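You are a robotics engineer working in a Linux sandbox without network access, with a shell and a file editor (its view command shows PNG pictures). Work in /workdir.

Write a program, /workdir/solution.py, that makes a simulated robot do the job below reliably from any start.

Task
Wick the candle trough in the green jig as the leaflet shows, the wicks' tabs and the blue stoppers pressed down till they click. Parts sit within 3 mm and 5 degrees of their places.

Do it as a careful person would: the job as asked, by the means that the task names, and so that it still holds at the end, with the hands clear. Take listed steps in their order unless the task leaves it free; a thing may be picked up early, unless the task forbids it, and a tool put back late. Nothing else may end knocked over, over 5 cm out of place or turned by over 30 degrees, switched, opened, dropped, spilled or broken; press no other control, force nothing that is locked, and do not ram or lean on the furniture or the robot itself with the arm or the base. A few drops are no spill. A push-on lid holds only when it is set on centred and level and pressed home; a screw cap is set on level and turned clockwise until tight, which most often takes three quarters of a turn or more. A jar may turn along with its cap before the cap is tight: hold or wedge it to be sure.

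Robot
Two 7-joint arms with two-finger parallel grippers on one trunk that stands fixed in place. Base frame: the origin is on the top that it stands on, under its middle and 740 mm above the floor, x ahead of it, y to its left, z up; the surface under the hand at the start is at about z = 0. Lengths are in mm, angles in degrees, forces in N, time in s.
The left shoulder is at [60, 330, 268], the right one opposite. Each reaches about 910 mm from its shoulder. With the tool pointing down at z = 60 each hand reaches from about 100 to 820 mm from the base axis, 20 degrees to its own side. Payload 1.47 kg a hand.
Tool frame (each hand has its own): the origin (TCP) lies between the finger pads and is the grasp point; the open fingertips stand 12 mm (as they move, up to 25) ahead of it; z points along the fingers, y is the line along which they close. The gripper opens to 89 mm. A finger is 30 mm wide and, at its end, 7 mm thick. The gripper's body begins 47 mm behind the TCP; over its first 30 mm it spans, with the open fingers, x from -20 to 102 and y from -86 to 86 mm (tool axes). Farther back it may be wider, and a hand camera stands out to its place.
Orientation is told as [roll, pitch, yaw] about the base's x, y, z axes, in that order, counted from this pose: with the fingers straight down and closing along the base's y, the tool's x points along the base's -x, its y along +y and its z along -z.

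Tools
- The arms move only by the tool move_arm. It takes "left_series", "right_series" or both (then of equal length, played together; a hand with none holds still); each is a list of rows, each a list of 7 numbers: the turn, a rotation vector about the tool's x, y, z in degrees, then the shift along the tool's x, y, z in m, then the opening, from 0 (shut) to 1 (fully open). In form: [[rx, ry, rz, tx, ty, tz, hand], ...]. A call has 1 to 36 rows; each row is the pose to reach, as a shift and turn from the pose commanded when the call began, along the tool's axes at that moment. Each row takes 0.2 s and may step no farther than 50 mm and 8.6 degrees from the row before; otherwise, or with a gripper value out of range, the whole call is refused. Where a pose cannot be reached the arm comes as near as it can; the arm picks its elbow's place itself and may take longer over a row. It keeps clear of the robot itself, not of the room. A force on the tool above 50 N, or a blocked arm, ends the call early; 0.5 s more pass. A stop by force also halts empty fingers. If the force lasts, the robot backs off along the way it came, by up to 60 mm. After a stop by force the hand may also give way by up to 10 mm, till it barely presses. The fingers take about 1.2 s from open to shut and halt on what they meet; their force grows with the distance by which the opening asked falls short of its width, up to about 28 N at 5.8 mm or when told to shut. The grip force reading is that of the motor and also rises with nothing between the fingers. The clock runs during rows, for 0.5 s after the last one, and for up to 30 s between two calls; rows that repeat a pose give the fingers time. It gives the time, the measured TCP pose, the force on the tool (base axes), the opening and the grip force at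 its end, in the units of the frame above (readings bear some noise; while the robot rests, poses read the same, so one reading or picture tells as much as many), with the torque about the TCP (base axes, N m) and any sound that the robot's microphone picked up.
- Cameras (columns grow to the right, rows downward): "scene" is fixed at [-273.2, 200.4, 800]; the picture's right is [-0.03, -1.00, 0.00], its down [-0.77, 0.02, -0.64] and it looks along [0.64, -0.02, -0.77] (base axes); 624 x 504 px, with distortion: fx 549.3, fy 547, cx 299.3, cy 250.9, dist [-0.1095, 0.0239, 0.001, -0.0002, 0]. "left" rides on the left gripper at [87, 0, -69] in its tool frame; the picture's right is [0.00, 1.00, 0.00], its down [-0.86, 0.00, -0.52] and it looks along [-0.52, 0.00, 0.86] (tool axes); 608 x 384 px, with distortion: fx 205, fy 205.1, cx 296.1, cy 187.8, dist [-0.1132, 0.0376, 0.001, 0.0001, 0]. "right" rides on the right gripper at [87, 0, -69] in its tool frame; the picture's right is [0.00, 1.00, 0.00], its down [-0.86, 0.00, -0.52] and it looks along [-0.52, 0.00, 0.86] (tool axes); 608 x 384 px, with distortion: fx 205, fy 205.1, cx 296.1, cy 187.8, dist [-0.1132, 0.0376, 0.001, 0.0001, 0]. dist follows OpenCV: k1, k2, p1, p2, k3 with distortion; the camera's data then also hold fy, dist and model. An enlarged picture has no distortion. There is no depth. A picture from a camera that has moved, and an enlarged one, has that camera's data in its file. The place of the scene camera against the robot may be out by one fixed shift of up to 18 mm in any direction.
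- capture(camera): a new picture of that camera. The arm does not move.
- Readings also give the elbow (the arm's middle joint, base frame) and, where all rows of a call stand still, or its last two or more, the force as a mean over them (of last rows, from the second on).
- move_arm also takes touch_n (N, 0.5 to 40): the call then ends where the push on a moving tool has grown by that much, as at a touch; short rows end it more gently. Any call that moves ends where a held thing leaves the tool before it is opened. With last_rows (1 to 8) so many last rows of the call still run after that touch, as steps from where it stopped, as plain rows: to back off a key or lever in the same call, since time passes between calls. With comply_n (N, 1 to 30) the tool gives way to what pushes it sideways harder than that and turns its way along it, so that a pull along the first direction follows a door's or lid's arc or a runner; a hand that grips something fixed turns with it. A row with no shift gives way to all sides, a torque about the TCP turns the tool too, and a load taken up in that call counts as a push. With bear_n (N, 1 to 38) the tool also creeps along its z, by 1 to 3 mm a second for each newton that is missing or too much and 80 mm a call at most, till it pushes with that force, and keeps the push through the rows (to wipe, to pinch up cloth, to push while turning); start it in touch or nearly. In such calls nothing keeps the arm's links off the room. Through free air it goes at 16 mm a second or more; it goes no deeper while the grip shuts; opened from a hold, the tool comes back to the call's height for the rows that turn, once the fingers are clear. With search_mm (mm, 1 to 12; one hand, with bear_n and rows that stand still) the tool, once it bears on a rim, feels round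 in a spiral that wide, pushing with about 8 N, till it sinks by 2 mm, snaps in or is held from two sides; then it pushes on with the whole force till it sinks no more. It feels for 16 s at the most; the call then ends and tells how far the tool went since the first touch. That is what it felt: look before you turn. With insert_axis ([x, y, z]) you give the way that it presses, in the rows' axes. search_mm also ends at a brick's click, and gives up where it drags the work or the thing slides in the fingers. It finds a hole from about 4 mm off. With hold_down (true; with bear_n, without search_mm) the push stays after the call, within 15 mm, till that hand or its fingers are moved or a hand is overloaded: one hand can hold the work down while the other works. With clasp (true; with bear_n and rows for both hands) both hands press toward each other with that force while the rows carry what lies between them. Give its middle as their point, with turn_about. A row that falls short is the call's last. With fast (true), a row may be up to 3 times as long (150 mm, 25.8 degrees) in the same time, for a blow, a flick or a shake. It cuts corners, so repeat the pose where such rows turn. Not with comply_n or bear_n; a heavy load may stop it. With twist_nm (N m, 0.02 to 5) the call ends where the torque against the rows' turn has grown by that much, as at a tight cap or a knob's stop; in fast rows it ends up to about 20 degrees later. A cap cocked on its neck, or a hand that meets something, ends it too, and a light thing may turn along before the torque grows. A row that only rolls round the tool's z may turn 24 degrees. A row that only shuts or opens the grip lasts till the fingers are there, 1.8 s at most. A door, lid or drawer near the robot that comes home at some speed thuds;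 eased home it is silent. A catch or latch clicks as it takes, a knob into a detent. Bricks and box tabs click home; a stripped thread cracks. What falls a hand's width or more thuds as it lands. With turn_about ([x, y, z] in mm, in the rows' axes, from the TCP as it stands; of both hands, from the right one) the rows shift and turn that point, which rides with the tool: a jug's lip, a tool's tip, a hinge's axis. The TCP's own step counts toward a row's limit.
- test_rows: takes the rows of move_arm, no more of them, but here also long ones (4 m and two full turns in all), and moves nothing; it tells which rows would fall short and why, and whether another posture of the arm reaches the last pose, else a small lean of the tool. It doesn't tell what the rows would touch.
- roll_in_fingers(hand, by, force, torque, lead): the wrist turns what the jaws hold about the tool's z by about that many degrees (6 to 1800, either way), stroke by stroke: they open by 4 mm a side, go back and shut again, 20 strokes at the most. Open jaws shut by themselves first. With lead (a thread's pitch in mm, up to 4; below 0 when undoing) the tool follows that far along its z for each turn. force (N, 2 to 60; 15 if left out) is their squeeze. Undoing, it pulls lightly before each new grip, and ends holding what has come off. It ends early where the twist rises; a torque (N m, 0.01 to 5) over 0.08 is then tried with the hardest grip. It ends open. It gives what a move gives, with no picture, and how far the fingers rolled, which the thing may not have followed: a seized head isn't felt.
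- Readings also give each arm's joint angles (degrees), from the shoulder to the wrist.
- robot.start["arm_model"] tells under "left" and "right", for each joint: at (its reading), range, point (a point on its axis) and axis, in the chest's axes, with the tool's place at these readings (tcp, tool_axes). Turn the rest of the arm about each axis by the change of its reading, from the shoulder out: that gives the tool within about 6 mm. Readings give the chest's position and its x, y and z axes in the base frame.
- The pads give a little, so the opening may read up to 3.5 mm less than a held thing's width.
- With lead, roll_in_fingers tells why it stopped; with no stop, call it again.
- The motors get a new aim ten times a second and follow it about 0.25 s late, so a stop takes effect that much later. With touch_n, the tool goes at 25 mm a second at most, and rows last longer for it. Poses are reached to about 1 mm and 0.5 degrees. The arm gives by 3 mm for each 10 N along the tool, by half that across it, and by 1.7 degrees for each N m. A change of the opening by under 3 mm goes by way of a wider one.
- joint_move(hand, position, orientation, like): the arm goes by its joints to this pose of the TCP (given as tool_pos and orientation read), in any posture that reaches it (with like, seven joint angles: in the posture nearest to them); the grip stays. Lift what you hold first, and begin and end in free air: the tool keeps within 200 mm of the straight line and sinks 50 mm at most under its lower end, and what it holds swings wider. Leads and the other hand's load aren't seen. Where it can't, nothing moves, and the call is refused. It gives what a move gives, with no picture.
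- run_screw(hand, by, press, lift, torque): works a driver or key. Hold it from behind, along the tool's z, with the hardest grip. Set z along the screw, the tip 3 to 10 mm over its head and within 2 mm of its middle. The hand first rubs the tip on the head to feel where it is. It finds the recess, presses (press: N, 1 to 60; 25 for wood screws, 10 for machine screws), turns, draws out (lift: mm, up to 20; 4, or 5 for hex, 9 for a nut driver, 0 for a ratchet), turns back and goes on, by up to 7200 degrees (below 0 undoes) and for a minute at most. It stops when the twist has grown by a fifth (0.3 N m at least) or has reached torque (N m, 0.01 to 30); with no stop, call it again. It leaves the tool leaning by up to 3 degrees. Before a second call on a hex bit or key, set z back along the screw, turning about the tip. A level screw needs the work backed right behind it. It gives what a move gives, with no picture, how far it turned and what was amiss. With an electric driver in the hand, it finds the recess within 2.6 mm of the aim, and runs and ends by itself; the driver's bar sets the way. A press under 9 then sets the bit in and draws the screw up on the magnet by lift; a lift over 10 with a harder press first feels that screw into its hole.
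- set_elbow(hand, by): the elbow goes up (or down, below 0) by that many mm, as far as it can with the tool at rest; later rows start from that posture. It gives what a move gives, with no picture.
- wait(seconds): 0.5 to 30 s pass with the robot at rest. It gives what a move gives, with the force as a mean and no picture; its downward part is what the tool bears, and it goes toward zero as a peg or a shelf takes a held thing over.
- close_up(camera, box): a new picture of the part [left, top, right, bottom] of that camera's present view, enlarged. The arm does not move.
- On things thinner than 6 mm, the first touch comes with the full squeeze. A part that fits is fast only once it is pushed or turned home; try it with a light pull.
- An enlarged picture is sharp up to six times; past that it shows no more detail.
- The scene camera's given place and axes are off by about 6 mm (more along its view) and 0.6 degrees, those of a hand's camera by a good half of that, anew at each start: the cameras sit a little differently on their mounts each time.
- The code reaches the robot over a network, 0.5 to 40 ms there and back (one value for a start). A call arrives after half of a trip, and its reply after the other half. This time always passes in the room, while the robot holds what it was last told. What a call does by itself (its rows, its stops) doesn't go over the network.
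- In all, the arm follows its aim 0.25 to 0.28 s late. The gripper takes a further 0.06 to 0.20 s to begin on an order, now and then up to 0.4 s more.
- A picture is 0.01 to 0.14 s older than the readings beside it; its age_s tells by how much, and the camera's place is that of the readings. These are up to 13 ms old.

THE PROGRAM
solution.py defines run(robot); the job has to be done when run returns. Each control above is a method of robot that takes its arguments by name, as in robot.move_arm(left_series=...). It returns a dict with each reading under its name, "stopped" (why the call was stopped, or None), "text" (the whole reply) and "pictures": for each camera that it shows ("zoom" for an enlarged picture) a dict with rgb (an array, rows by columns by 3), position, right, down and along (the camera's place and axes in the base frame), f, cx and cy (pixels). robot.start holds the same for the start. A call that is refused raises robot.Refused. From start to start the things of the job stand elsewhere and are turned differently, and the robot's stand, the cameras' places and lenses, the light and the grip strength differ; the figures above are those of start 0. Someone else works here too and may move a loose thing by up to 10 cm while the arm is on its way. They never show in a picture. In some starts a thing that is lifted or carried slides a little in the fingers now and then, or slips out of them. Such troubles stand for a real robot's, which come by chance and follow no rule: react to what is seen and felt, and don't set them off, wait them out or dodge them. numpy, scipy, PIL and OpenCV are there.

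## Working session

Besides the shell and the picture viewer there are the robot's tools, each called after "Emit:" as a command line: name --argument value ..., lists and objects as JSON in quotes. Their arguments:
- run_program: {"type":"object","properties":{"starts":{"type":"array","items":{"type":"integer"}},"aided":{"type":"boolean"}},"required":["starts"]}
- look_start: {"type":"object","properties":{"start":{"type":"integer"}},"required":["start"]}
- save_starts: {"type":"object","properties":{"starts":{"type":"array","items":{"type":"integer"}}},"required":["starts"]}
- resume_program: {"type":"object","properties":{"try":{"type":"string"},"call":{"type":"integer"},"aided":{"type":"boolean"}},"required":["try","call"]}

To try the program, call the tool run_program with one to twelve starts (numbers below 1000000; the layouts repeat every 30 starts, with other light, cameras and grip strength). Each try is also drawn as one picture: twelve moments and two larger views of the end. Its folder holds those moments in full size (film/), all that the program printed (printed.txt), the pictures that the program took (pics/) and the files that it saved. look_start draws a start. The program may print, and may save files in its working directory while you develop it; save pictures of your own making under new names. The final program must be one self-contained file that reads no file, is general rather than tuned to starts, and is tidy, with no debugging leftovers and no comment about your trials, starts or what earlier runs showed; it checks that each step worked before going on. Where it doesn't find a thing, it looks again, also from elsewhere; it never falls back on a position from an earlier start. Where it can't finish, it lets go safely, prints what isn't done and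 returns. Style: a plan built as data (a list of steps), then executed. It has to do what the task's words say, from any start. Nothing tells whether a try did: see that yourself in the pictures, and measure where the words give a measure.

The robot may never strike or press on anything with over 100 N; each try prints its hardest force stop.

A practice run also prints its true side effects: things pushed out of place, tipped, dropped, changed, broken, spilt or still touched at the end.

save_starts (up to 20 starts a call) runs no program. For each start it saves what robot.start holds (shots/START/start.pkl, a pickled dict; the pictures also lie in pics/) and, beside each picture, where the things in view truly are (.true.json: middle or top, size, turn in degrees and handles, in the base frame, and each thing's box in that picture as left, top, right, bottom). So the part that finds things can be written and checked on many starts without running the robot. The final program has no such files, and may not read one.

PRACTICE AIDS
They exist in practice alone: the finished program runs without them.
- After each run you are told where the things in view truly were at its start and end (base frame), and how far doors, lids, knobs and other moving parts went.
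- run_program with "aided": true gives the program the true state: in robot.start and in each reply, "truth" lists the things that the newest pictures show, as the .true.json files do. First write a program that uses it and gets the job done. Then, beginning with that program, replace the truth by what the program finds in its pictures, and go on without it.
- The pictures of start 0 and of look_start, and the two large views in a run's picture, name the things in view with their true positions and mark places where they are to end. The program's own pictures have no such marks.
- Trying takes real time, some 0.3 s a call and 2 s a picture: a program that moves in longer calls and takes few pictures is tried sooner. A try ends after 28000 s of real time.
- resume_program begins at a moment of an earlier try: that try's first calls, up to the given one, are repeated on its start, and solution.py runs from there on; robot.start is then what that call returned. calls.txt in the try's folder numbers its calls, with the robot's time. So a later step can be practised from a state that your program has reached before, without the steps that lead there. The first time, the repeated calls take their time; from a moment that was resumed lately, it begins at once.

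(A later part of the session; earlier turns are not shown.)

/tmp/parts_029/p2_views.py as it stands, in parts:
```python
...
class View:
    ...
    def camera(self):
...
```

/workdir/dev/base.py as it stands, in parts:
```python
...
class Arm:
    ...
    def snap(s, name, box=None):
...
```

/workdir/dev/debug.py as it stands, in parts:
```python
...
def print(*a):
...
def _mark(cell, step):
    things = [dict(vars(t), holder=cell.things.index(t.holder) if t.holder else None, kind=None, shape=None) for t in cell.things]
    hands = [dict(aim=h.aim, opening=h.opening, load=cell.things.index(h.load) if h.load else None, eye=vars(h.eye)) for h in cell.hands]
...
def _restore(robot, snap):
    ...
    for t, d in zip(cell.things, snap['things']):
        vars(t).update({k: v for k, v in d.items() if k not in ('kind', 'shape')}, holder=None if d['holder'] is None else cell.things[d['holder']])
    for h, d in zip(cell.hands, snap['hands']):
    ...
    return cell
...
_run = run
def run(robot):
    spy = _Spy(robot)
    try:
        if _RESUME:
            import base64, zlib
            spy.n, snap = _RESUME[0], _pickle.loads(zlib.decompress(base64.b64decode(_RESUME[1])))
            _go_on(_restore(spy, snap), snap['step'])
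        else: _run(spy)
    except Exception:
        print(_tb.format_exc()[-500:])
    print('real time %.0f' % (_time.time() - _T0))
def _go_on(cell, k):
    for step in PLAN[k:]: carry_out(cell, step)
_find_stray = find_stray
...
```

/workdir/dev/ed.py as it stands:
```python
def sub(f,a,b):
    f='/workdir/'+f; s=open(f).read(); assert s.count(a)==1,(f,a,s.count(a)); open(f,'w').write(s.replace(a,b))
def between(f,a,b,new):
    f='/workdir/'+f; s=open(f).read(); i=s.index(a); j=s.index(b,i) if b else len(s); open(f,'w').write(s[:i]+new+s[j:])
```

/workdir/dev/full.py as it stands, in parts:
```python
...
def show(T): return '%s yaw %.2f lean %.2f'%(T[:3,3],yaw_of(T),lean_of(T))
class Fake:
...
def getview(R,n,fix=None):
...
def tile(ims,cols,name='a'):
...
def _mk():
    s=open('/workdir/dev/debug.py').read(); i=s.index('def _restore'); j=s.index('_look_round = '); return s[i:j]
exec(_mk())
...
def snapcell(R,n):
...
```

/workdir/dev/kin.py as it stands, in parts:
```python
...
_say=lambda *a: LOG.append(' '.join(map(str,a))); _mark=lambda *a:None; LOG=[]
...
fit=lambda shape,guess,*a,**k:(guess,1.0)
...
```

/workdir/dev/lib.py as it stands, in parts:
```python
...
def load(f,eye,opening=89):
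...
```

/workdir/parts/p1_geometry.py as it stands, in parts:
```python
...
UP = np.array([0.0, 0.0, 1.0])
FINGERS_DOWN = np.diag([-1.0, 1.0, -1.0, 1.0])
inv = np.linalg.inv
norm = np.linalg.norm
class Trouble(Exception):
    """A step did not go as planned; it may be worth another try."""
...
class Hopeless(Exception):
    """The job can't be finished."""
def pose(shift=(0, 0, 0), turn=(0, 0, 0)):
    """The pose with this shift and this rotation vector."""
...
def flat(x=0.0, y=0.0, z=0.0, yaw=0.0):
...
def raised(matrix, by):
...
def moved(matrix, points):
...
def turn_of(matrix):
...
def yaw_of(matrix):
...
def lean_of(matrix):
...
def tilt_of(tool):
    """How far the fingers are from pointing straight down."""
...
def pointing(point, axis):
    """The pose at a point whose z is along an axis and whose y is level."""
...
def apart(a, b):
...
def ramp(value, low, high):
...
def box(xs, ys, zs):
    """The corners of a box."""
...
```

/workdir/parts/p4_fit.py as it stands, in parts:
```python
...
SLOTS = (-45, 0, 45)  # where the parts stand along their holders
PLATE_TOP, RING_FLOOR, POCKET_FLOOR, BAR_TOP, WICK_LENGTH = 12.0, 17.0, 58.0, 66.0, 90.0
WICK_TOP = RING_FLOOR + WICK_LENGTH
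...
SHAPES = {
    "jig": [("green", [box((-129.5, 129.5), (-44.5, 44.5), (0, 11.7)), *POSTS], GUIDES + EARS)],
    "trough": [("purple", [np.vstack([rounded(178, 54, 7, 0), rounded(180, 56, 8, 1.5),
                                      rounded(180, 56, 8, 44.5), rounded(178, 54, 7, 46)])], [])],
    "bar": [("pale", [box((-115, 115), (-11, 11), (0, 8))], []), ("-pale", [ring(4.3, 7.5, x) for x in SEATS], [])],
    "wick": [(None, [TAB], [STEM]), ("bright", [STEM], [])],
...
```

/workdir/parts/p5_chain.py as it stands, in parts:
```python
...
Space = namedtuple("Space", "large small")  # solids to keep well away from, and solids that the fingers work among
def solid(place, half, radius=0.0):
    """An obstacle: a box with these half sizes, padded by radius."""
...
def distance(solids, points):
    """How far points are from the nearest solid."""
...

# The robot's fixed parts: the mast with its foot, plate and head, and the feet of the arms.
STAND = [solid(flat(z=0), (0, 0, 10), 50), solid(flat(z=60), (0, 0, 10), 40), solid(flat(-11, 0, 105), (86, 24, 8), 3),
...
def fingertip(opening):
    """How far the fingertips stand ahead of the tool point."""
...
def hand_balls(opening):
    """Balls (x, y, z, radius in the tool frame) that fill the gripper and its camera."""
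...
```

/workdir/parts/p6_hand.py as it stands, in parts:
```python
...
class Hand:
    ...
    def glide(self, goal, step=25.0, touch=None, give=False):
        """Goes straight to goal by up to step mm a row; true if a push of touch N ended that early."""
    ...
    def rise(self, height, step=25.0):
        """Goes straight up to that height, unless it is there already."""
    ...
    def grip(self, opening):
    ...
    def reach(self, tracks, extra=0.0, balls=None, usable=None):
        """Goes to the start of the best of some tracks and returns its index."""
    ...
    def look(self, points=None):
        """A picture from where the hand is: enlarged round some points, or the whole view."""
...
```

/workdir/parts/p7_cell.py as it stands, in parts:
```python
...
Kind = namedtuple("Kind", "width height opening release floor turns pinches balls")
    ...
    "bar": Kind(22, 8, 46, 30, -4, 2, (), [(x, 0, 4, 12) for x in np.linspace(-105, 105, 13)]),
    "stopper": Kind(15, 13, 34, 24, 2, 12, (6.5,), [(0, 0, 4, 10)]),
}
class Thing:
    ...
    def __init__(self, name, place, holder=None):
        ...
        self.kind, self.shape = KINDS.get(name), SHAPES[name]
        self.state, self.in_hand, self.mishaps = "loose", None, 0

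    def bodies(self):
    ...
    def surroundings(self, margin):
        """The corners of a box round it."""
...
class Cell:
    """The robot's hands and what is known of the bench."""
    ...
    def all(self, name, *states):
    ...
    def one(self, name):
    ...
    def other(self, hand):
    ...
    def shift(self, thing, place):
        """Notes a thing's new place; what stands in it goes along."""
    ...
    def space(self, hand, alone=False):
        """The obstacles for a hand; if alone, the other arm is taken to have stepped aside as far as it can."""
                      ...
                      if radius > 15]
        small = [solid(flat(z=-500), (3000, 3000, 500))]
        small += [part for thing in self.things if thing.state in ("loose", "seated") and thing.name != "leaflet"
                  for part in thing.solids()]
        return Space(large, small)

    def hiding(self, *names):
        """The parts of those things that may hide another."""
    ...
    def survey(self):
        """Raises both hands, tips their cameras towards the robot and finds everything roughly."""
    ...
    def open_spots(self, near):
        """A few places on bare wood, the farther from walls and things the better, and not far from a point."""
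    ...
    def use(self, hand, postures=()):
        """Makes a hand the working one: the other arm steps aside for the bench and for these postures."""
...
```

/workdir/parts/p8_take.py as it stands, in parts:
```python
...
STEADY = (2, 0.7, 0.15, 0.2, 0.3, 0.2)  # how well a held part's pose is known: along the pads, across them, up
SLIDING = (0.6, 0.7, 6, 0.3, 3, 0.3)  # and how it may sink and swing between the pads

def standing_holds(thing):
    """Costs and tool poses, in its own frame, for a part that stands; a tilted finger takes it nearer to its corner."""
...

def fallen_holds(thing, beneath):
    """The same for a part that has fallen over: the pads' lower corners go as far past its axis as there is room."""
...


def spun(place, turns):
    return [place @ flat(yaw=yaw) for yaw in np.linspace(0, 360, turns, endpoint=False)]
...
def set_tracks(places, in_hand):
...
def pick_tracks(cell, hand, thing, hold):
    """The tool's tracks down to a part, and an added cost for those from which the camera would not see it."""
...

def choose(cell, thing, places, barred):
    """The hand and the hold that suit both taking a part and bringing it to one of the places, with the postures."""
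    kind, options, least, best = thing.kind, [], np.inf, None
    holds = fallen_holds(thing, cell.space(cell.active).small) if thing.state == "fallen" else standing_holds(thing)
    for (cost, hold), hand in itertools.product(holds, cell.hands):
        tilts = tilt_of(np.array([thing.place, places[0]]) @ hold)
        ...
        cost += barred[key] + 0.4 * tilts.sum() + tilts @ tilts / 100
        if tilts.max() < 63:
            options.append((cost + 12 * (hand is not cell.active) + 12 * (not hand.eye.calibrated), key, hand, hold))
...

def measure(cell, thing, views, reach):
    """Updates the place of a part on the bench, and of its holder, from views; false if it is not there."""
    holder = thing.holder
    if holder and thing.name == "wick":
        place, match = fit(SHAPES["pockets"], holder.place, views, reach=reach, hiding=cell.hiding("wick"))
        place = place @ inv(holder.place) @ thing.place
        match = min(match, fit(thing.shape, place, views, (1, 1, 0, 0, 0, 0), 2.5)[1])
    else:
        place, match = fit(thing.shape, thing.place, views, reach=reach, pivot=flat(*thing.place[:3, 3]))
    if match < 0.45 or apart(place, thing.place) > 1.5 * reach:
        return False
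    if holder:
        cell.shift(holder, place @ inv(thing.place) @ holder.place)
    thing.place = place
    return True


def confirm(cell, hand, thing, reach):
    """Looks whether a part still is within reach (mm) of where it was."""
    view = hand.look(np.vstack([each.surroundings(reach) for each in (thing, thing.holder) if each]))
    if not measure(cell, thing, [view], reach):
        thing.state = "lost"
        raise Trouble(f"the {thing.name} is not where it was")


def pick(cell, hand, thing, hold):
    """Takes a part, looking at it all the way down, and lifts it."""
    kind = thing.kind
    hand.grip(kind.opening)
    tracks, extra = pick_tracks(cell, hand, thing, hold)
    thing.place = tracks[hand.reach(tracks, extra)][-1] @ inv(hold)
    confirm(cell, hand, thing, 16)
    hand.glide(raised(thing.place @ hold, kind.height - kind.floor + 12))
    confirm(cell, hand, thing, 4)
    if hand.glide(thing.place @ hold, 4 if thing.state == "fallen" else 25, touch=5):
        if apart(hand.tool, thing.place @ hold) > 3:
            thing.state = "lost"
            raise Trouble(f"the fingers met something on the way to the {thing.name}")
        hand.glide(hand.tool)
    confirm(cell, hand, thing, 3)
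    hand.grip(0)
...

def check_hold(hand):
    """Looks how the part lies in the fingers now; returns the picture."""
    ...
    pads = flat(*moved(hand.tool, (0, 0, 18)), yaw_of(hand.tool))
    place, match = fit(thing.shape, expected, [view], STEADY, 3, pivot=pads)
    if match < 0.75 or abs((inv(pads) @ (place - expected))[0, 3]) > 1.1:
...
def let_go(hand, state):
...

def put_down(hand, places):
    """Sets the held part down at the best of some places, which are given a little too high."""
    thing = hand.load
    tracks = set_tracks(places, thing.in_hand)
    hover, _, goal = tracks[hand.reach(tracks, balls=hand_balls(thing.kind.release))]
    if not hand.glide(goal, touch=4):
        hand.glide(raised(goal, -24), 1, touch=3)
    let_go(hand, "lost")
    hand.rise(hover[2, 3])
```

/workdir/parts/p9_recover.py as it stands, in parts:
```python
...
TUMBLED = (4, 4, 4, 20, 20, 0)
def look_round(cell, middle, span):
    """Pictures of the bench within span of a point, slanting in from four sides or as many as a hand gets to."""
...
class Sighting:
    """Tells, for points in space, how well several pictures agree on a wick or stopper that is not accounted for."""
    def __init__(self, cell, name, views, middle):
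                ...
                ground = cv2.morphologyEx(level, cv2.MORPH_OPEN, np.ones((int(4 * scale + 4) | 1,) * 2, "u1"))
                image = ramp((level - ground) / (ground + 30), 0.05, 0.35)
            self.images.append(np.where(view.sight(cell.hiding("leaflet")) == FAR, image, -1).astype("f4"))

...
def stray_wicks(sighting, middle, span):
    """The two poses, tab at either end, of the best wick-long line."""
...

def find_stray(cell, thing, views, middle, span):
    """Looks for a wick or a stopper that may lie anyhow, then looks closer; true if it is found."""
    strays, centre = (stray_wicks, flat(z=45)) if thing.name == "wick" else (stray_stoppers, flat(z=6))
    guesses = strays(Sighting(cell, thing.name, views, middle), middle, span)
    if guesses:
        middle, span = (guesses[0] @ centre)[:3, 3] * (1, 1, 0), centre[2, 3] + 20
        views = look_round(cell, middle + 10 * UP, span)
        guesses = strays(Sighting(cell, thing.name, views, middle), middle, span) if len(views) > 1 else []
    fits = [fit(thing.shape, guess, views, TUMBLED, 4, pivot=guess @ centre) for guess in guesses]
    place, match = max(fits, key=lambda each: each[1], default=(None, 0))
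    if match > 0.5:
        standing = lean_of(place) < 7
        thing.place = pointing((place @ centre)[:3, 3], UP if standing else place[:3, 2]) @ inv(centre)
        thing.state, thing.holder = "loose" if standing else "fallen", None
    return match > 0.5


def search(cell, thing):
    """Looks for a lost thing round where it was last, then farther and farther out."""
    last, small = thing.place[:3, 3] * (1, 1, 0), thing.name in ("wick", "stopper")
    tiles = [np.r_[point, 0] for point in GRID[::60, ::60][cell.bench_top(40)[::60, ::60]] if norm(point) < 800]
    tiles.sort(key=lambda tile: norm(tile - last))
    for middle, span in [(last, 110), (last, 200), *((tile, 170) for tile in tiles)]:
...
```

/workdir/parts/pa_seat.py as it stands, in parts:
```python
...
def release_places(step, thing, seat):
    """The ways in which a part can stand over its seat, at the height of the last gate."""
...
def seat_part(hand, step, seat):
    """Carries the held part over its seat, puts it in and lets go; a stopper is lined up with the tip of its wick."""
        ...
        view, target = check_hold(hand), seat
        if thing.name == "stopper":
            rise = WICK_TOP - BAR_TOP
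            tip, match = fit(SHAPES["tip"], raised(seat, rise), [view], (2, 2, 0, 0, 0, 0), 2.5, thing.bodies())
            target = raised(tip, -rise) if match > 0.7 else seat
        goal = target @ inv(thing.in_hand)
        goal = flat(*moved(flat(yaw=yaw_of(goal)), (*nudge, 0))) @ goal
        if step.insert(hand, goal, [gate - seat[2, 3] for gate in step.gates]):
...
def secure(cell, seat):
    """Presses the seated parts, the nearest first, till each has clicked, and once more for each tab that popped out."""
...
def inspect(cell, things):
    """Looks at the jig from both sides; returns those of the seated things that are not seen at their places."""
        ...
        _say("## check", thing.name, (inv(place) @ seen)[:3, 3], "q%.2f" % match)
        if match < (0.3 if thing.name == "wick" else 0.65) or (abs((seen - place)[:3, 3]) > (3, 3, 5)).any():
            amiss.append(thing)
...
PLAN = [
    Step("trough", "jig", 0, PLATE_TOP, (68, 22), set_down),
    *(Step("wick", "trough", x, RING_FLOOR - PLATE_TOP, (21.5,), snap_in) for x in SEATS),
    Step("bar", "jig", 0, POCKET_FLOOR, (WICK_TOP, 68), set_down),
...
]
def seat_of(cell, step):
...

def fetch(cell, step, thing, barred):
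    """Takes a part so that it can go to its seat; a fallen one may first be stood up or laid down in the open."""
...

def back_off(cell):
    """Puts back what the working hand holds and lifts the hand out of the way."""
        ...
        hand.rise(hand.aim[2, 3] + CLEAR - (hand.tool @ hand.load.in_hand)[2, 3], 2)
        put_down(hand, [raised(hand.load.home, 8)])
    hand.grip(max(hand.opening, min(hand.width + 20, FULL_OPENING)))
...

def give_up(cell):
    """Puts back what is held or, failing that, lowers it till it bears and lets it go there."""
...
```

```bash
cd /workdir && cp -r parts /tmp/parts_030 && cat > /tmp/e1.py <<'EOF'
exec(open('/workdir/dev/ed.py').read())
P='parts/p7_cell.py'
sub(P,'"stopper": Kind(15, 13, 34, 24,','"stopper": Kind(15, 13, 27, 24,')
sub(P,'''        small = [solid(flat(z=-500), (3000, 3000, 500))]
        small += [part for thing in self.things if thing.state in ("loose", "seated") and thing.name != "leaflet"
                  for part in thing.solids()]
        return Space(large, small)
''','''        return Space(large, self.solids())

    def solids(self, but=None):
        """The bench, then the low things that rest on it."""
        things = [thing for thing in self.things if thing.state not in ("held", "lost") and thing.name != "leaflet"]
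        return [BENCH] + [part for thing in things if thing is not but for part in thing.solids()]
''')
sub('parts/p5_chain.py','''# The robot's fixed parts:''','''BENCH = solid(flat(z=-500), (3000, 3000, 500))

# The robot's fixed parts:''')

P='parts/p8_take.py'
sub(P,'''SLIDING = (''','''UNSTEADY = (1, 0.7, 1, 0.5, 2, 0.5)  # the same for one that had fallen over
SLIDING = (''')
between(P,'def fallen_holds','def spun','''def fallen_holds(thing, solids):
    """The same for a part that has fallen over: the pads' lower corners go as far past its axis as there is room."""
    kind, span = thing.kind, thing.kind.opening / 2 + 7
    swept = box(np.linspace(-15, 15, 13), np.linspace(-span, span, 17), (0.5, -8, -25, -50)).reshape(-1, 4, 3)
    leans = [(0, 0), (0, 1), (0, -1), *((side * tilt, side) for tilt in (15, 30, 45, 55) for side in (-1, 1))]
    turns = range(0, 360, 30) if thing.name == "stopper" else (90, 270)
    for along, turn, (tilt, side) in itertools.product(kind.pinches, turns, leans):
        heading = yaw_of(thing.place @ flat(yaw=90)) + turn
        point = flat(*moved(thing.place, (0, 0, along)), heading) @ pose(turn=(0, tilt, 0)) @ FINGERS_DOWN
        for margin, room in ((6, 1), (4.5, 0.6), (3.5, 0.6), (2.5, 0.4), (1.3, -1)):
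            tips = point @ flat(side * (15 - margin), 0, margin)
            if (distance(solids, moved(tips, swept)) > (room, 1, 1, 1)).all():
                cost = 100 / margin + 5 * abs(side) + 25 * (turn % 180 != 90) + 25 * (turn % 90 != 0)
                yield cost, inv(thing.place) @ tips @ flat(z=-fingertip(kind.width))
                break


''')
sub(P,'''def choose(cell, thing, places, barred):''','''def choose(cell, thing, holds, places, barred):''')
sub(P,'''    holds = fallen_holds(thing, cell.space(cell.active).small) if thing.state == "fallen" else standing_holds(thing)
''','')
sub(P,'''        if tilts.max() < 63:''','''        if tilts.max() < 63 and abs((places[0] @ hold)[2, 1]) < 0.1:''')
between(P,'def measure','def check_hold','''def measure(cell, thing, views, reach):
    """Updates the place of a part on the bench, and of its holder, from views; false if it is not there."""
    holder = thing.holder
    if holder and thing.name == "wick":
        place, match = fit(SHAPES["pockets"], holder.place, views, reach=reach, hiding=cell.hiding("wick"))
        place = place @ inv(holder.place) @ thing.place
        if reach > 3:
            match = min(match, fit(thing.shape[1:], place, views, (1, 1, 0, 1, 1, 0), 2.5)[1])
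    else:
        place, match = fit(thing.shape, thing.place, views, reach=reach, pivot=flat(*thing.place[:3, 3]))
    if match < 0.45 or apart(place, thing.place) > (2.5 if thing.state == "fallen" else 1.5 * reach):
        return False
    if holder:
        cell.shift(holder, place @ inv(thing.place) @ holder.place)
    if thing.state != "fallen":
        thing.place = place
    return True


def confirm(cell, hand, thing, reach):
    """Looks whether a part still is within reach (mm) of where it was."""
    view = hand.look(np.vstack([each.surroundings(reach) for each in (thing, thing.holder) if each]))
    if not measure(cell, thing, [view], reach):
        thing.state = "lost"
        raise Trouble(f"the {thing.name} is not where it was")


def pick(cell, hand, thing, hold):
    """Takes a part and lifts it; one that stands is kept in sight all the way down."""
    kind, fallen = thing.kind, thing.state == "fallen"
    hand.grip(kind.opening)
    tracks, extra = pick_tracks(cell, hand, thing, hold)
    thing.place = tracks[hand.reach(tracks, extra)][-1] @ inv(hold)
    confirm(cell, hand, thing, 4 if fallen else 16)
    hand.glide(raised(thing.place @ hold, 24 if fallen else kind.height - kind.floor + 12))
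    if not fallen:
        confirm(cell, hand, thing, 4)
    if hand.glide(thing.place @ hold, 2 if fallen else 25, touch=5):
        if apart(hand.tool, thing.place @ hold) > 3:
            thing.state = "lost"
            raise Trouble(f"the fingers met something on the way to the {thing.name}")
        hand.glide(hand.tool)
    if not fallen:
        confirm(cell, hand, thing, 3)
    hand.grip(0)
    if not 0.8 * kind.width - 1 < hand.width < (1.4 if fallen else 1.1) * kind.width + 1:
        thing.state = "lost"
        raise Trouble(f"the fingers did not close on the {thing.name}")
    thing.in_hand, thing.play = inv(hand.tool) @ thing.place, UNSTEADY if fallen else STEADY
    thing.in_hand[1, 3] = 0
    hand.load, thing.state, thing.home, thing.holder = thing, "held", thing.place, None
    hand.glide(raised(hand.aim, 100))


''')
sub(P,'fit(thing.shape, expected, [view], STEADY, 3, pivot=pads)','fit(thing.shape, expected, [view], thing.play, 3, pivot=pads)')
between(P,'def put_down',None,'''def put_down(hand, places):
    """Sets the held part down at the best of some places; unless it stands there, it will have to be looked for."""
    thing = hand.load
    tracks = set_tracks([raised(place, 8) for place in places], thing.in_hand)
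    index = hand.reach(tracks, balls=hand_balls(thing.kind.release))
    hover, _, goal = tracks[index]
    if not hand.glide(goal, touch=4):
        hand.glide(raised(goal, -24), 1, touch=3)
    let_go(hand, "loose" if lean_of(places[index]) < 7 else "lost")
    thing.place = places[index]
    hand.rise(hover[2, 3])
''')
sub('parts/p7_cell.py','self.state, self.in_hand, self.mishaps = "loose", None, 0','self.state, self.in_hand, self.play, self.mishaps = "loose", None, None, 0')

P='parts/pa_seat.py'
sub(P,'[view], (2, 2, 0, 0, 0, 0), 2.5, thing.bodies())\n            target = raised(tip, -rise) if match > 0.7 else seat',
 '[view], (1.2, 1.2, 0.7, 0, 0, 0), 2.5, thing.bodies())\n            target = raised(tip, (seat - tip)[2, 3]) if match > 0.7 else seat')
sub(P,'''            rise = WICK_TOP - BAR_TOP
            tip, match = fit(SHAPES["tip"], raised(seat, rise), [view]''','''            tip = raised(seat, WICK_TOP - BAR_TOP)
            tip, match = fit(SHAPES["tip"], tip, [view]''')
sub(P,'''if match < (0.3 if thing.name == "wick" else 0.65) or (abs((seen - place)[:3, 3]) > (3, 3, 5)).any():''',
 '''if match < (0.3 if thing.name == "wick" else 0.55) or norm((seen - place)[:2, 3]) > 3.5:''')
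between(P,'def fetch','def back_off','''def stopovers(cell, thing):
    """Sets of places in the open for a fallen part: lying, in its present attitude and, for a wick, upright."""
    spots = [place for spot in cell.open_spots(thing.place[:3, 3]) for place in spun(flat(*spot), 6)]
    attitudes = [pose(turn=(0, 90, 0)), pose(turn=turn_of(thing.place))]
    attitudes = [np.eye(4)] * (thing.name == "wick") + attitudes
    return [[spot @ raised(attitude, -np.vstack(bodies(thing.name, attitude))[:, 2].min()) for spot in spots]
            for attitude in attitudes if spots]


def fetch(cell, step, thing, barred):
    """Takes a part so that it can go to its seat; a fallen one may first be stood up or laid down in the open."""
    seats = release_places(step, thing, seat_of(cell, step))
    holds, aims = list(standing_holds(thing)), [seats]
    if thing.state == "fallen":
        holds = list(fallen_holds(thing, cell.solids(but=thing)))
        aims = [seats] * (thing.name == "stopper") + stopovers(cell, thing)
    for places in aims:
        choice = choose(cell, thing, holds, places, barred)
        if choice:
            key, hand, hold, postures = choice
            _say("## STEP", step.part, thing.state, key, "lean %.0f" % lean_of(places[0]))
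            barred[key] += 50
            cell.use(hand, postures)
            pick(cell, hand, thing, hold)
            if places is not seats:
                put_down(hand, places)
            return
    thing.mishaps += 3
    raise Trouble(f"no hand can take the {thing.name} and seat it")


''')
sub(P,'put_down(hand, [raised(hand.load.home, 8)])','put_down(hand, [hand.load.home])')
EOF
python /tmp/e1.py && ./build.sh && grep -n "def carry_out" -A32 parts/pa_seat.py | head -5; cat dev/kin.py dev/t_kin.py
```

```text
1679 solution.py
209:def carry_out(cell, step):
210-    """Does one step of the plan; after a mishap it finds the part again and has another go."""
211-    barred, thing, shaken = Counter(), None, False
212-    for _ in range(12):
213-        _mark(cell, step)
exec(open('/workdir/dev/full.py').read())
_say=lambda *a: LOG.append(' '.join(map(str,a))); _mark=lambda *a:None; LOG=[]
class Kin:
    Refused=KeyError
    def __init__(s,cell): s.cell=cell; s.n=0; s.start=cell.robot.start; s.q={h.side:h.joints.copy() for h in cell.hands}; s.w={h.side:89. for h in cell.hands}; s.H={h.side:h for h in cell.hands}; s.travel=0; s.gap=1e3
    def reply(s,text=''):
        r=dict(stopped=None,text=text); s.n+=1
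        B=[h.chain.balls(s.q[k],hand_balls(s.w[k])) for k,h in s.H.items()]
        s.gap=min(s.gap,(cdist(B[0][0][0],B[1][0][0])-B[0][1][:,None]-B[1][1]).min())
        for k,h in s.H.items():
            T=h.chain.forward(s.q[k])[0]
            r.update({k+'_tool_pos':T[:3,3],k+'_orientation':Rotation.from_matrix((T@FINGERS_DOWN)[:3,:3]).as_euler('xyz',degrees=True),k+'_joint angles':s.q[k],k+'_gripper_width':s.w[k],k+'_force':[0,0,0]})
        return r
    def move_arm(s,touch_n=None,**kw):
        for k,rows in kw.items():
            k=k.split('_')[0]; h=s.H[k]
            for r in rows[::3]+rows[-1:]: s.q[k]=h.chain.solve((h.aim@pose(np.array(r[3:6])*1000,r[:3]))[None],s.q[k][None],8)[0][0]
            s.w[k]=max(rows[-1][6]*89,s.want if s.want and rows[-1][6]==0 else 0)
        return s.reply()
    want=0
    def joint_move(s,hand,like,**kw): s.travel+=abs(s.q[hand]-like)[:6].max(); s.q[hand]=np.array(like); return s.reply()
    def test_rows(s,**kw): return {}
    def wait(s,**kw): return s.reply()
Hand.look=lambda s,p=None:0
fit=lambda shape,guess,*a,**k:(guess,1.0)
def _press(hand,goal,force,stride): hand.glide(goal); hand.cell.sounds.append('snap'); return True
press=_press
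def _sd(hand,goal,gates): hand.glide(goal); return True
_set_down=set_down; set_down=_sd; PLAN=[s._replace(insert=_sd) if s.insert is _set_down else s for s in PLAN]
_pick=pick
def pick(cell,hand,thing,hold):
    cell.robot.want=thing.kind.width-.5; return _pick(cell,hand,thing,hold)
_park=Cell.park
def park(self,hand,postures):
    q=hand.joints.copy(); _park(self,hand,postures)
    if abs(q-hand.joints).max()>1: _say('park',hand.side[0],hand.joints.round().astype(int))
Cell.park=park
def start_cell(s):
    f=glob.glob('/workdir/runs/0[23]?_start%d/s010.pkl'%s)
    if f:
        snap=pickle.load(open(sorted(f)[-1],'rb')); cell=_restore(Fake(snap['start']),snap)
        for h in cell.hands: h.joints=h.chain.solve(h.aim[None],h.joints[None],40)[0][0]; h.tool=h.aim
    else:
        cell=mkcell(s); cell.bare=cell.bench_top(30)
    cell.robot=Kin(cell)
    for h in cell.hands: h.robot=cell.robot
    return cell
exec(open('/workdir/dev/kin.py').read())
for s in map(int,sys.argv[1:]):
    cell=start_cell(s); LOG.clear(); t0=time.time(); _p=print; print=_say
    try:
        for step in PLAN: carry_out(cell,step)
    except Exception as e: _say('FAILED',repr(e))
    print=_p
    import re
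    print(s,'%.0fs calls %d travel %.0f gap %.0f'%(time.time()-t0,cell.robot.n,cell.robot.travel,cell.robot.gap),' | '.join(re.sub(r"np.float64|## STEP |loose |lean 0|\.0|[(),']",'',l) for l in LOG if 'check' not in l),flush=True)
```

```bash
cd /workdir && cat > /tmp/e2.py <<'EOF'
exec(open('/workdir/dev/ed.py').read())
P='parts/pa_seat.py'
between(P,'def carry_out','def give_up','''def next_part(cell, name):
    """The part to go on with; one that keeps failing, or has fallen among its standing fellows, is left till later."""
    def rank(thing):
        crowded = any(apart(thing.place, other.place) < 150 for other in cell.all(name, "loose"))
        return thing.mishaps // 3, thing.state == "fallen" and crowded
    return min(cell.all(name, "loose", "fallen"), key=rank)


def carry_out(cell, step):
    """Does one step of the plan; after a mishap it finds the part again and has another go."""
    barred, thing, shaken = Counter(), None, False
    for _ in range(14):
        _mark(cell, step)
        try:
            if shaken:
                shaken = False
                back_off(cell)
            for each in cell.things:
                if each.state == "lost":
                    search(cell, each)
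            if not thing or thing.state != "seated":
                thing = next_part(cell, step.part)
                fetch(cell, step, thing, barred)
            if thing.state == "held":
                seat_part(cell.active, step, seat_of(cell, step))
            if thing.state == "seated":
                secure(cell, seat_of(cell, step))
                if step.insert is not set_down or not inspect(cell, [thing]):
                    thing.step = step
                    return
                thing.state = "lost"
                raise Trouble(f"the {thing.name} does not sit right")
        except Trouble as trouble:
            print(f"{trouble}; trying again")
            shaken = True
            if thing:
                thing.mishaps += 1
    raise Hopeless(f"the {step.part} could not be put in")


def undone(cell):
    """The steps of the plan whose part is not in its seat."""
    return [step for step in PLAN if all(thing.step is not step for thing in cell.all(step.part, "seated"))]


''')
between(P,'def run(robot)',None,'''def run(robot):
    cell = Cell(robot)
    try:
        cell.survey()
        while undone(cell):
            carry_out(cell, undone(cell)[0])
        amiss = inspect(cell, [thing for thing in cell.things if thing.state == "seated"])
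        secure(cell, cell.one("jig").place)
        print(f"Not seen in place: {', '.join(thing.name for thing in amiss)}" if amiss else "The trough is wicked.")
    except (Hopeless, Trouble) as trouble:
        print(f"Stopped, as {trouble}. Not done: {', '.join(step.part for step in undone(cell)) or 'the last check'}")
        give_up(cell)
''')
sub('parts/p7_cell.py','self.state, self.in_hand, self.play, self.mishaps = "loose", None, None, 0','self.state, self.mishaps = "loose", 0\n        self.in_hand = self.play = self.step = None')
sub('parts/p8_take.py','hand.load, thing.state, thing.home, thing.holder = thing, "held", thing.place, None','hand.load, thing.state, thing.home, thing.holder, thing.step = thing, "held", thing.place, None, None')
sub('dev/debug.py',"kind=None, shape=None) for t","kind=None, shape=None, step=PLAN.index(t.step) if t.step else None) for t")
sub('dev/debug.py',"holder=None if d['holder'] is None else cell.things[d['holder']])","holder=None if d['holder'] is None else cell.things[d['holder']], step=None if d.get('step') is None else PLAN[d['step']])")
EOF
python /tmp/e2.py && ./build.sh && cat > dev/t_stray.py <<'EOF'
exec(open('/workdir/dev/full.py').read())
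def hunt(f):
    d=pickle.load(open(f,'rb')); R=os.path.dirname(f); snap=pickle.load(open(sorted(glob.glob(R+'/s*.pkl'))[0],'rb')); cell=_restore(Fake(snap['start']),snap)
    for t,(n,p,s) in zip(cell.things,d['things']): t.place,t.state=p,s
    lost=[t for t in cell.things if t.state=='lost']
    return cell,d,[getview(R,k) for k in d['views']],lost
def truth_of(cell,d,name):
    T=[np.array(t['centre']) for t in d['truth'] if t['name']==('trough wick' if name=='wick' else 'wick stopper')]
    known=[moved(t.place,(0,0,45 if name=='wick' else 4)) for t in cell.all(name,'loose','seated')]
    return [p for p in T if all(norm(p-k)>6 for k in known)]
if __name__=='__main__':
  for f in sorted(glob.glob(sys.argv[1])):
    cell,d,V,lost=hunt(f)
    if not lost or lost[0].name!='wick' or len(V)<2: continue
    T=truth_of(cell,d,'wick'); G=stray_wicks(Sighting(cell,'wick',V,d['middle']),d['middle'],d['span'])
    c=moved(G[0],(0,0,45)) if G else None
    e=min([norm(c-p) for p in T],default=-1) if G else -2
    if not 0<=e<8: print(f[-22:],d['span'],'err %.0f'%e,c,T,flush=True)
    else: print('.',end='',flush=True)
EOF
time python dev/t_stray.py 'runs/030_start[9361]/h*.pkl'
```

```text
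1694 solution.py
ns/030_start1/h102.pkl 110 err 32 [ 582.14 -337.17   26.82] [array([ 583., -339.,   59.])]
............ns/030_start6/h297.pkl 65.0 err 12 [422.94 379.26  12.85] [array([414., 381.,   5.])]
.ns/030_start6/h340.pkl 65.0 err 61 [392.74 401.44  58.54] [array([414., 381.,   5.])]
.ns/030_start6/h383.pkl 65.0 err 62 [391.72 402.27  59.08] [array([414., 381.,   5.])]
.ns/030_start6/h426.pkl 65.0 err 58 [390.81 400.43  54.59] [array([414., 381.,   5.])]
.ns/030_start6/h474.pkl 65.0 err 58 [389.82 399.97  53.65] [array([414., 381.,   5.])]
.ns/030_start6/h517.pkl 65.0 err 63 [392.81 402.14  59.88] [array([414., 381.,   5.])]
.....ns/030_start9/h217.pkl 65.0 err 86 [324.89 264.2   12.5 ] [array([300., 340.,  45.])]
real	0m48.160s
user	0m46.396s
sys	0m1.971s
```

```bash
cd /workdir && cat > /tmp/s1.py <<'EOF'
__name__='x'
exec(open('/workdir/dev/t_stray.py').read())
ims=[]
for f in ['runs/030_start6/h340.pkl','runs/030_start9/h217.pkl']:
    cell,d,V,lost=hunt(f); S=Sighting(cell,'wick',V,d['middle'])
    ims+=[cv2.resize(np.clip(v.rgb[...,::-1],0,255).astype('u1'),(400,260)) for v in V]+[np.zeros((260,400,3),'u1')]*(4-len(V))
    ims+=[cv2.resize(cv2.cvtColor((np.clip(i,0,1)*255).astype('u1'),cv2.COLOR_GRAY2BGR),(400,260)) for i in S.images]+[np.zeros((260,400,3),'u1')]*(4-len(V))
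tile(ims,4)
EOF
python /tmp/s1.py
```

```text
(no output)
```

View /workdir/v/a.png

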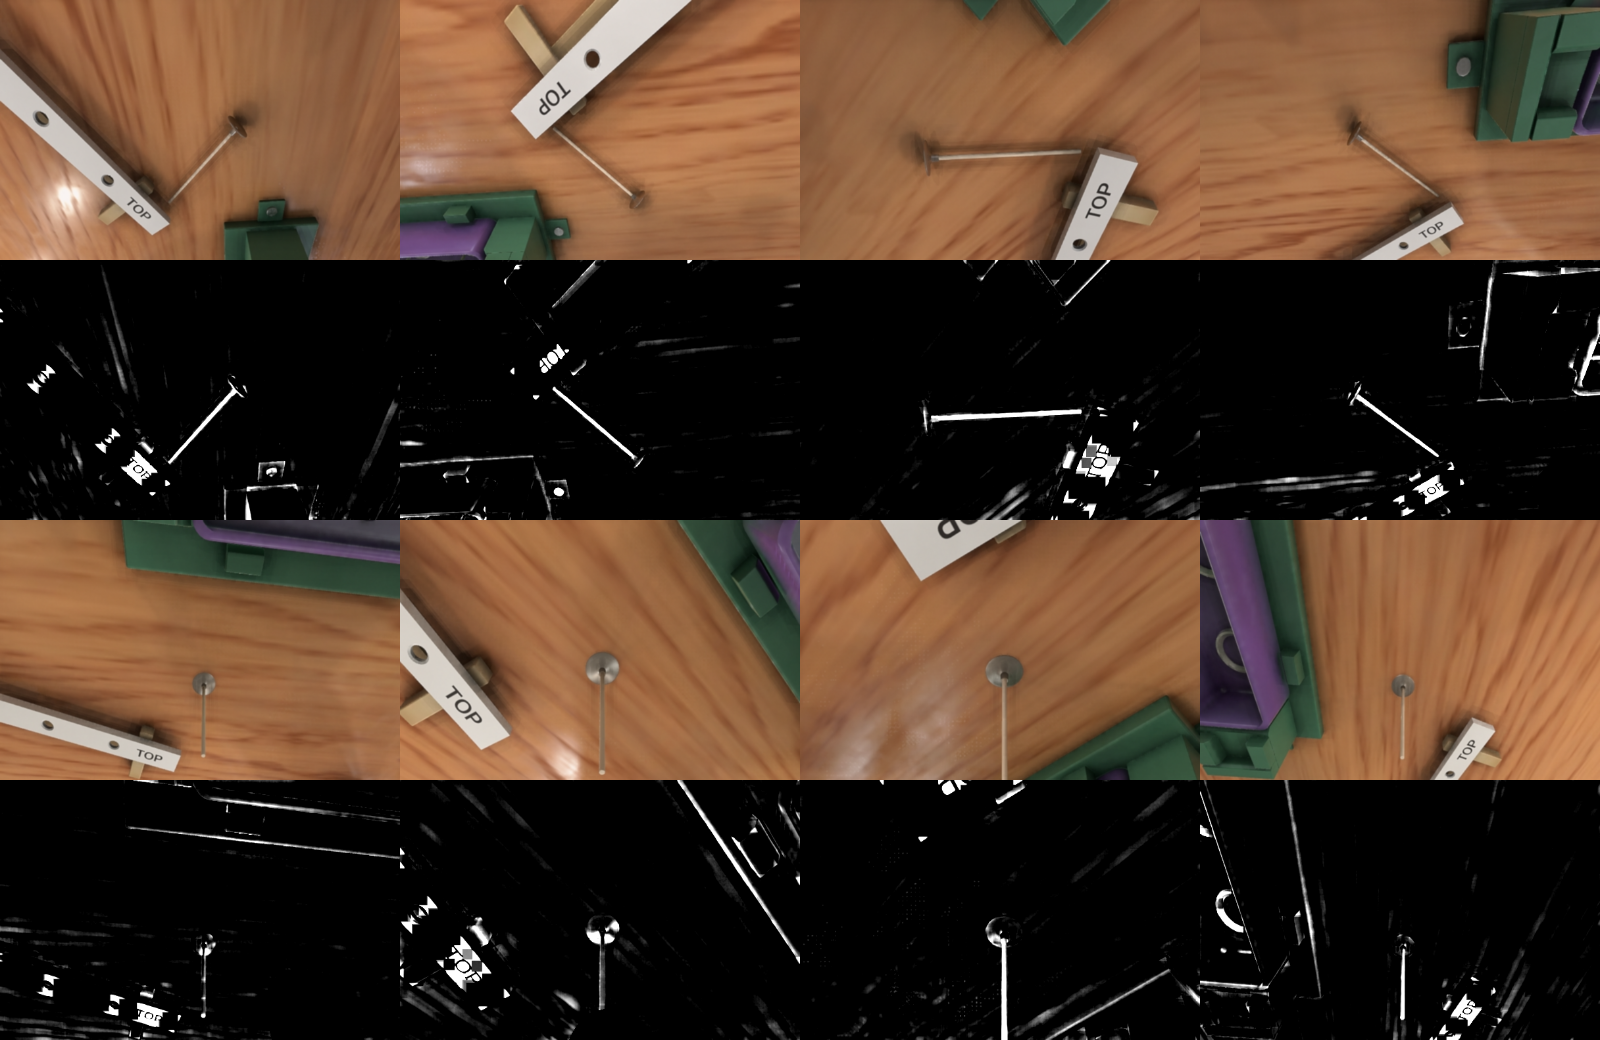

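```bash
cd /workdir && cat > /tmp/s2.py <<'EOF'
__name__='x'
exec(open('/workdir/dev/t_stray.py').read())
def images(S,cell,V,middle,mode):
    out=[]
    for view,old in zip(V,S.old):
        scale = view.focal[0] / norm(view.camera[:3, 3] - middle); level = view.rgb.min(2)
        ground = cv2.morphologyEx(level, cv2.MORPH_OPEN, np.ones((int(4 * scale + 4) | 1,) * 2, "u1"))
        if mode==0: im=ramp((level - ground) / (ground + 30), 0.05, 0.35)
        if mode==1: im=ramp((level - ground) / np.median(level), 0.12, 0.5)
        if mode==2: im=ramp((level - ground) / (ground + 30), 0.05, 0.3)*(1-view.colours['green'])*(1-view.colours['purple'])
        if mode==3: im=ramp((level - ground) / (np.maximum(ground,np.median(level)) + 30), 0.05, 0.3)*(1-0.7*np.maximum(view.colours['green'],view.colours['purple']))
        out.append(np.where(old<0,-1,im).astype('f4'))
    return out
n=0; bad=[0]*4
for f in sorted(glob.glob('runs/030_start*/h*.pkl')):
    if 'start17/' in f and int(f[-7:-4])>300 or 'start6/' in f and int(f[-7:-4])>300: continue
    cell,d,V,lost=hunt(f)
    if not lost or lost[0].name!='wick' or len(V)<2: continue
    m=d['middle']*(1,1,0); T=truth_of(cell,d,'wick'); S=Sighting(cell,'wick',V,m); S.old=S.images; E=[]
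    for mode in range(4):
        S.images=images(S,cell,V,m,mode); G=stray_wicks(S,m,d['span']); c=moved(G[0],(0,0,45)) if G else None
        E.append(min([norm(c-p) for p in T],default=-1) if G else -2)
    n+=1
    if not all(0<=e<8 for e in E): print(f[-20:],d['span'],np.round(E),T,flush=True)
print(n)
EOF
time python /tmp/s2.py
```

```text
/030_start1/h102.pkl 110 [32. 36. 22. 32.] [array([ 583., -339.,   59.])]
030_start12/h140.pkl 110 [8. 4. 7. 2.] [array([ 212., -107.,   51.])]
030_start12/h200.pkl 110 [ 4. 16.  3.  4.] [array([266., -84.,  59.])]
030_start16/h222.pkl 65.0 [ 1.  2. 13.  2.] [array([ -35., -154.,   45.])]
030_start16/h359.pkl 65.0 [ 2. 14.  3.  2.] [array([ -34., -154.,   45.])]
/030_start3/h229.pkl 65.0 [ 1.  1. 10.  5.] [array([ 157., -144.,   45.])]
/030_start9/h204.pkl 110 [ 1. 72.  1.  2.] [array([300., 340.,  45.])]
/030_start9/h217.pkl 65.0 [84. 64.  3.  2.] [array([300., 340.,  45.])]
76
real	5m43.325s
user	5m42.065s
sys	0m4.216s
```

```bash
cd /workdir && cat > /tmp/e3.py <<'EOF'
exec(open('/workdir/dev/ed.py').read())
P='parts/p9_recover.py'
sub(P,'''                image = ramp((level - ground) / (ground + 30), 0.05, 0.35)
''','''                image = ramp((level - ground) / (np.maximum(ground, np.median(level)) + 30), 0.05, 0.3)
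                image *= 1 - 0.7 * np.maximum(view.colours["green"], view.colours["purple"])
''')
sub(P,'''def find_stray(cell''','''def hovering(cell, thing, place):
    """How far a stopper at that place would be above or inside what bears it; its holder's holes take its spigot."""
    holes = moved(cell.one("stopper holder").place, [(x, 0, 14) for x in SLOTS])
    if lean_of(place) < 10 and norm(holes - place[:3, 3], axis=1).min() < 3:
        return 0
    return abs(distance(cell.solids(but=thing), np.vstack(bodies(thing.name, place))).min())


def find_stray(cell''')
sub(P,'''    place, match = max(fits, key=lambda each: each[1], default=(None, 0))
''','''    if thing.name == "stopper":
        fits.sort(key=lambda each: 0.04 * hovering(cell, thing, each[0]) - each[1])
    else:
        fits.sort(key=lambda each: -each[1])
    place, match = fits[0] if fits else (None, 0)
''')
EOF
python /tmp/e3.py && cat > /tmp/s3.py <<'EOF'
__name__='x'
exec(open('/workdir/dev/t_stray.py').read())
import re
for R in sorted(glob.glob('runs/030_start*')):
    L=open(R+'/log.txt').read().split('\n'); grp=[]; h=None
    for l in L:
        m=re.search(r'look_round (h\d+)',l)
        if m: h=m[1]; grp=[]
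        m=re.search(r'fit(\d+) stopper q([\d.]+)',l)
        if m: grp.append((int(m[1]),float(m[2])))
        if '## stray stopper' in l and grp:
            cell,d,V,lost=hunt(R+'/'+h+'.pkl'); out=[]
            for n,q in grp[-18:]:
                P=pickle.load(open('%s/f%03d.pkl'%(R,n),'rb'))['place']; g=hovering(cell,lost[0],P); out.append((q-.04*g,q,g,lean_of(P),moved(P,(0,0,4))[2]))
            out.sort(reverse=True); seen=[]
            for o in out:
                if all(abs(o[3]-s[3])>15 for s in seen): seen.append(o)
            print(R[-7:],h,l.split('truth')[1],' | '.join('s%.2f q%.2f g%.1f l%.0f z%.1f'%o for o in seen[:3]))
EOF
python /tmp/s3.py
```

```text
_start1 h357  [271.0, -399.0, 23.0] s0.81 q0.82 g0.2 l4 z23.4 | s0.66 q0.82 g4.0 l177 z27.4 | s0.46 q0.48 g0.6 l20 z23.0
_start1 h399  [271.0, -399.0, 23.0] s0.97 q0.99 g0.4 l1 z22.7 | s0.79 q0.93 g3.6 l180 z26.6 | s0.52 q0.56 g1.1 l18 z22.5
start12 h365  [-16.0, 176.0, 7.0] s0.57 q0.72 g3.8 l90 z8.1 | s0.35 q0.46 g2.7 l54 z8.7 | s0.22 q0.27 g1.3 l166 z9.0
start13 h449  [459.0, -458.0, 21.0] s0.83 q0.85 g0.6 l90 z20.9 | s0.32 q0.36 g1.1 l44 z21.6 | s0.27 q0.34 g1.8 l166 z22.5
start15 h421  [217.0, 170.0, 7.0] s0.82 q0.85 g0.7 l91 z8.3 | s0.57 q0.58 g0.3 l72 z8.1 | s0.38 q0.39 g0.1 l51 z8.5
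start16 h579  [-8.0, 102.0, 21.0] s0.84 q0.86 g0.5 l90 z21.0 | s0.30 q0.34 g1.1 l50 z21.2 | s0.26 q0.31 g1.1 l173 z22.5
start16 h634  [98.0, 161.0, 7.0] s0.82 q0.84 g0.5 l90 z8.0 | s0.40 q0.44 g0.9 l71 z7.5 | s0.40 q0.41 g0.3 l52 z8.0
start18 h506  [124.0, -13.0, 21.0] s0.75 q0.76 g0.2 l90 z21.7 | s0.30 q0.31 g0.2 l54 z22.3 | s0.28 q0.30 g0.4 l173 z23.3
start19 h372  [66.0, 65.0, 21.0] s0.73 q0.78 g1.3 l34 z22.0 | s0.70 q0.70 g0.1 l151 z25.0 | s0.54 q0.54 g0.1 l53 z22.3
_start3 h394  [115.0, 80.0, 7.0] s0.53 q0.68 g3.7 l90 z8.5 | s0.28 q0.35 g1.8 l58 z10.4 | s0.25 q0.38 g3.3 l164 z10.2
_start4 h516  [104.0, 164.0, 23.0] s0.90 q0.95 g1.3 l0 z24.3 | s0.69 q0.90 g5.2 l180 z28.3 | s0.19 q0.31 g3.0 l49 z25.3
```

```bash
cd /workdir && cat > /tmp/e4.py <<'EOF'
exec(open('/workdir/dev/ed.py').read())
P='parts/p9_recover.py'
between(P,'def find_stray(cell','def search','''def find_stray(cell, thing, views, middle, span):
    """Looks for a wick or a stopper that may lie anyhow, then looks closer; true if it is found."""
    strays, centre = (stray_wicks, flat(z=45)) if thing.name == "wick" else (stray_stoppers, flat(z=6))
    holder = cell.one(thing.name + " holder")
    if norm(holder.place[:3, 3] - middle) < span + 40:
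        place, match = fit(holder.shape, holder.place, views, reach=8)
        cell.shift(holder, place if match > 0.5 else holder.place)
    guesses = strays(Sighting(cell, thing.name, views, middle), middle, span)
    if guesses:
        middle, span = (guesses[0] @ centre)[:3, 3] * (1, 1, 0), centre[2, 3] + 20
        views = look_round(cell, middle + 10 * UP, span)
        guesses = strays(Sighting(cell, thing.name, views, middle), middle, span) if len(views) > 1 else []
    fits = [fit(thing.shape, guess, views, TUMBLED, 4, pivot=guess @ centre) for guess in guesses]
    place, match = max(fits, key=lambda each: each[1] - 0.04 * hovering(cell, thing, each[0]), default=(None, 0))
    if match > 0.5:
        standing = lean_of(place) < 7
        thing.place = pointing((place @ centre)[:3, 3], UP if standing else place[:3, 2]) @ inv(centre)
        thing.state, thing.holder = "loose" if standing else "fallen", None
    return match > 0.5


''')
sub(P,'''    """How far a stopper at that place would be above or inside what bears it; its holder's holes take its spigot."""
    holes = moved(cell.one("stopper holder").place, [(x, 0, 14) for x in SLOTS])
    if lean_of(place) < 10 and norm(holes - place[:3, 3], axis=1).min() < 3:
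        return 0
''','''    """How far a stopper at that place would be above or inside what bears it; its holder's holes take its spigot."""
    holes = moved(cell.one("stopper holder").place, [(x, 0, 14) for x in SLOTS])
    if thing.name != "stopper" or lean_of(place) < 10 and norm(holes - place[:3, 3], axis=1).min() < 3:
        return 0
''')
EOF
python /tmp/e4.py && cat > /tmp/s4.py <<'EOF'
__name__='x'
exec(open('/workdir/dev/t_stray.py').read())
_say=lambda *a:print(*a)
for s,h1,sn in [(12,352,367),(15,408,423),(3,381,396),(19,359,374)]:
    R='runs/030_start%d'%s; sn=min(int(f[-7:-4]) for f in glob.glob(R+'/s*.pkl') if int(f[-7:-4])>h1+5)
    _,d,V,lost=hunt(R+'/h%03d.pkl'%h1); cell,snap=snapcell(R,sn); H=cell.one('stopper holder')
    t0=time.time(); place,match=fit(H.shape,H.place,V,reach=8); T=[t for t in d['truth'] if t['name']=='stopper holder']
    print(s,'holder',show(H.place),'->',show(place),'q%.2f'%match,[(t['centre'],t['yaw']) for t in T]); cell.shift(H,place)
    thing=cell.all('stopper','fallen')[0]; print('  gap',hovering(cell,thing,thing.place))
    holds=list(fallen_holds(thing,cell.solids(but=thing))); print('  holds',len(holds),'%.1fs'%(time.time()-t0))
    step=PLAN[snap['step']]; seats=release_places(step,thing,seat_of(cell,step))
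    for k,places in enumerate([seats]+stopovers(cell,thing)):
        c=choose(cell,thing,holds,places,Counter()); print('  aim',k,c and (c[0][0],np.array(c[0][1:]),'tilt %.0f'%tilt_of(thing.place@c[2])),'%.1fs'%(time.time()-t0))
        if c: break
EOF
python /tmp/s4.py
```

```text
12 holder [ 24.42 150.45  -0.  ] yaw 2.16 lean 0.00 -> [ 25.16 151.66  -0.  ] yaw 13.89 lean 0.00 q0.68 [([25.0, 152.0, 7.0], -166.0)]
  gap 0.5849989986815558
  holds 22 2.1s
  aim 0 None 2.1s
  aim 1 ('right', array([ 5., -9., -0.,  0.]), 'tilt 0') 2.8s
15 holder [149.47 173.7   -0.  ] yaw 27.60 lean 0.00 -> [149.26 173.99  -0.  ] yaw 34.62 lean 0.00 q0.90 [([149.0, 174.0, 7.0], -145.0)]
  gap 0.6650318457511162
  holds 12 2.2s
  aim 0 None 2.2s
  aim 1 None 2.6s
  aim 2 None 3.0s
3 holder [122.09 107.84   0.  ] yaw 16.76 lean 0.00 -> [121.45 113.06   0.  ] yaw 23.06 lean 0.00 q0.77 [([121.0, 113.0, 7.0], -157.0)]
  gap 0.25376257211340203
  holds 6 1.9s
  aim 0 None 1.9s
  aim 1 ('right', array([-5., -9., -0.,  2.]), 'tilt 0') 2.1s
19 holder [ 81.15 105.88  -0.  ] yaw 66.10 lean 0.00 -> [ 84.45 105.11  -0.  ] yaw 62.51 lean 0.00 q0.82 [([84.0, 105.0, 7.0], -117.0)]
  gap 1.2703297652985288
  holds 132 0.7s
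  aim 0 None 1.2s
  aim 1 None 1.7s
  aim 2 ('right', array([-2.,  6., -8.,  3.]), 'tilt 15') 4.7s
```

```bash
cd /workdir && cat > /tmp/s5.py <<'EOF'
exec(open('/workdir/dev/full.py').read())
for R in sorted(glob.glob('runs/030_start*')):
    Y=[]
    for f in sorted(glob.glob(R+'/s*.pkl')):
        snap=pickle.load(open(f,'rb')); y=round(yaw_of([t for t in snap['things'] if t['name']=='stopper holder'][0]['place'])%180,1)
        if not Y or Y[-1]!=y: Y.append(float(y))
        T=[t['yaw']%180 for t in snap['truth'] if t['name']=='stopper holder']; 
        if T: TT=T
    print(R[-7:],Y,TT)
EOF
python /tmp/s5.py
```

```text
_start1 [172.0, 171.1, 169.7] [171.0]
start12 [12.0, 16.4, 2.2, 11.7] [14.0]
start13 [124.0, 128.5, 128.2] [125.0]
start15 [36.0, 31.4, 27.6, 14.7] [34.0]
start16 [40.0, 44.5, 44.1, 46.0] [42.0]
start17 [108.0] [106.0]
start18 [88.0, 93.3, 87.6] [89.0]
start19 [64.0, 66.1, 65.3, 63.0] [62.0]
_start3 [24.0, 16.8, 25.6, 33.2] [23.0]
_start4 [72.0, 68.8, 65.9] [74.0]
_start6 [12.0] [14.0]
_start9 [32.0] [34.0]
```

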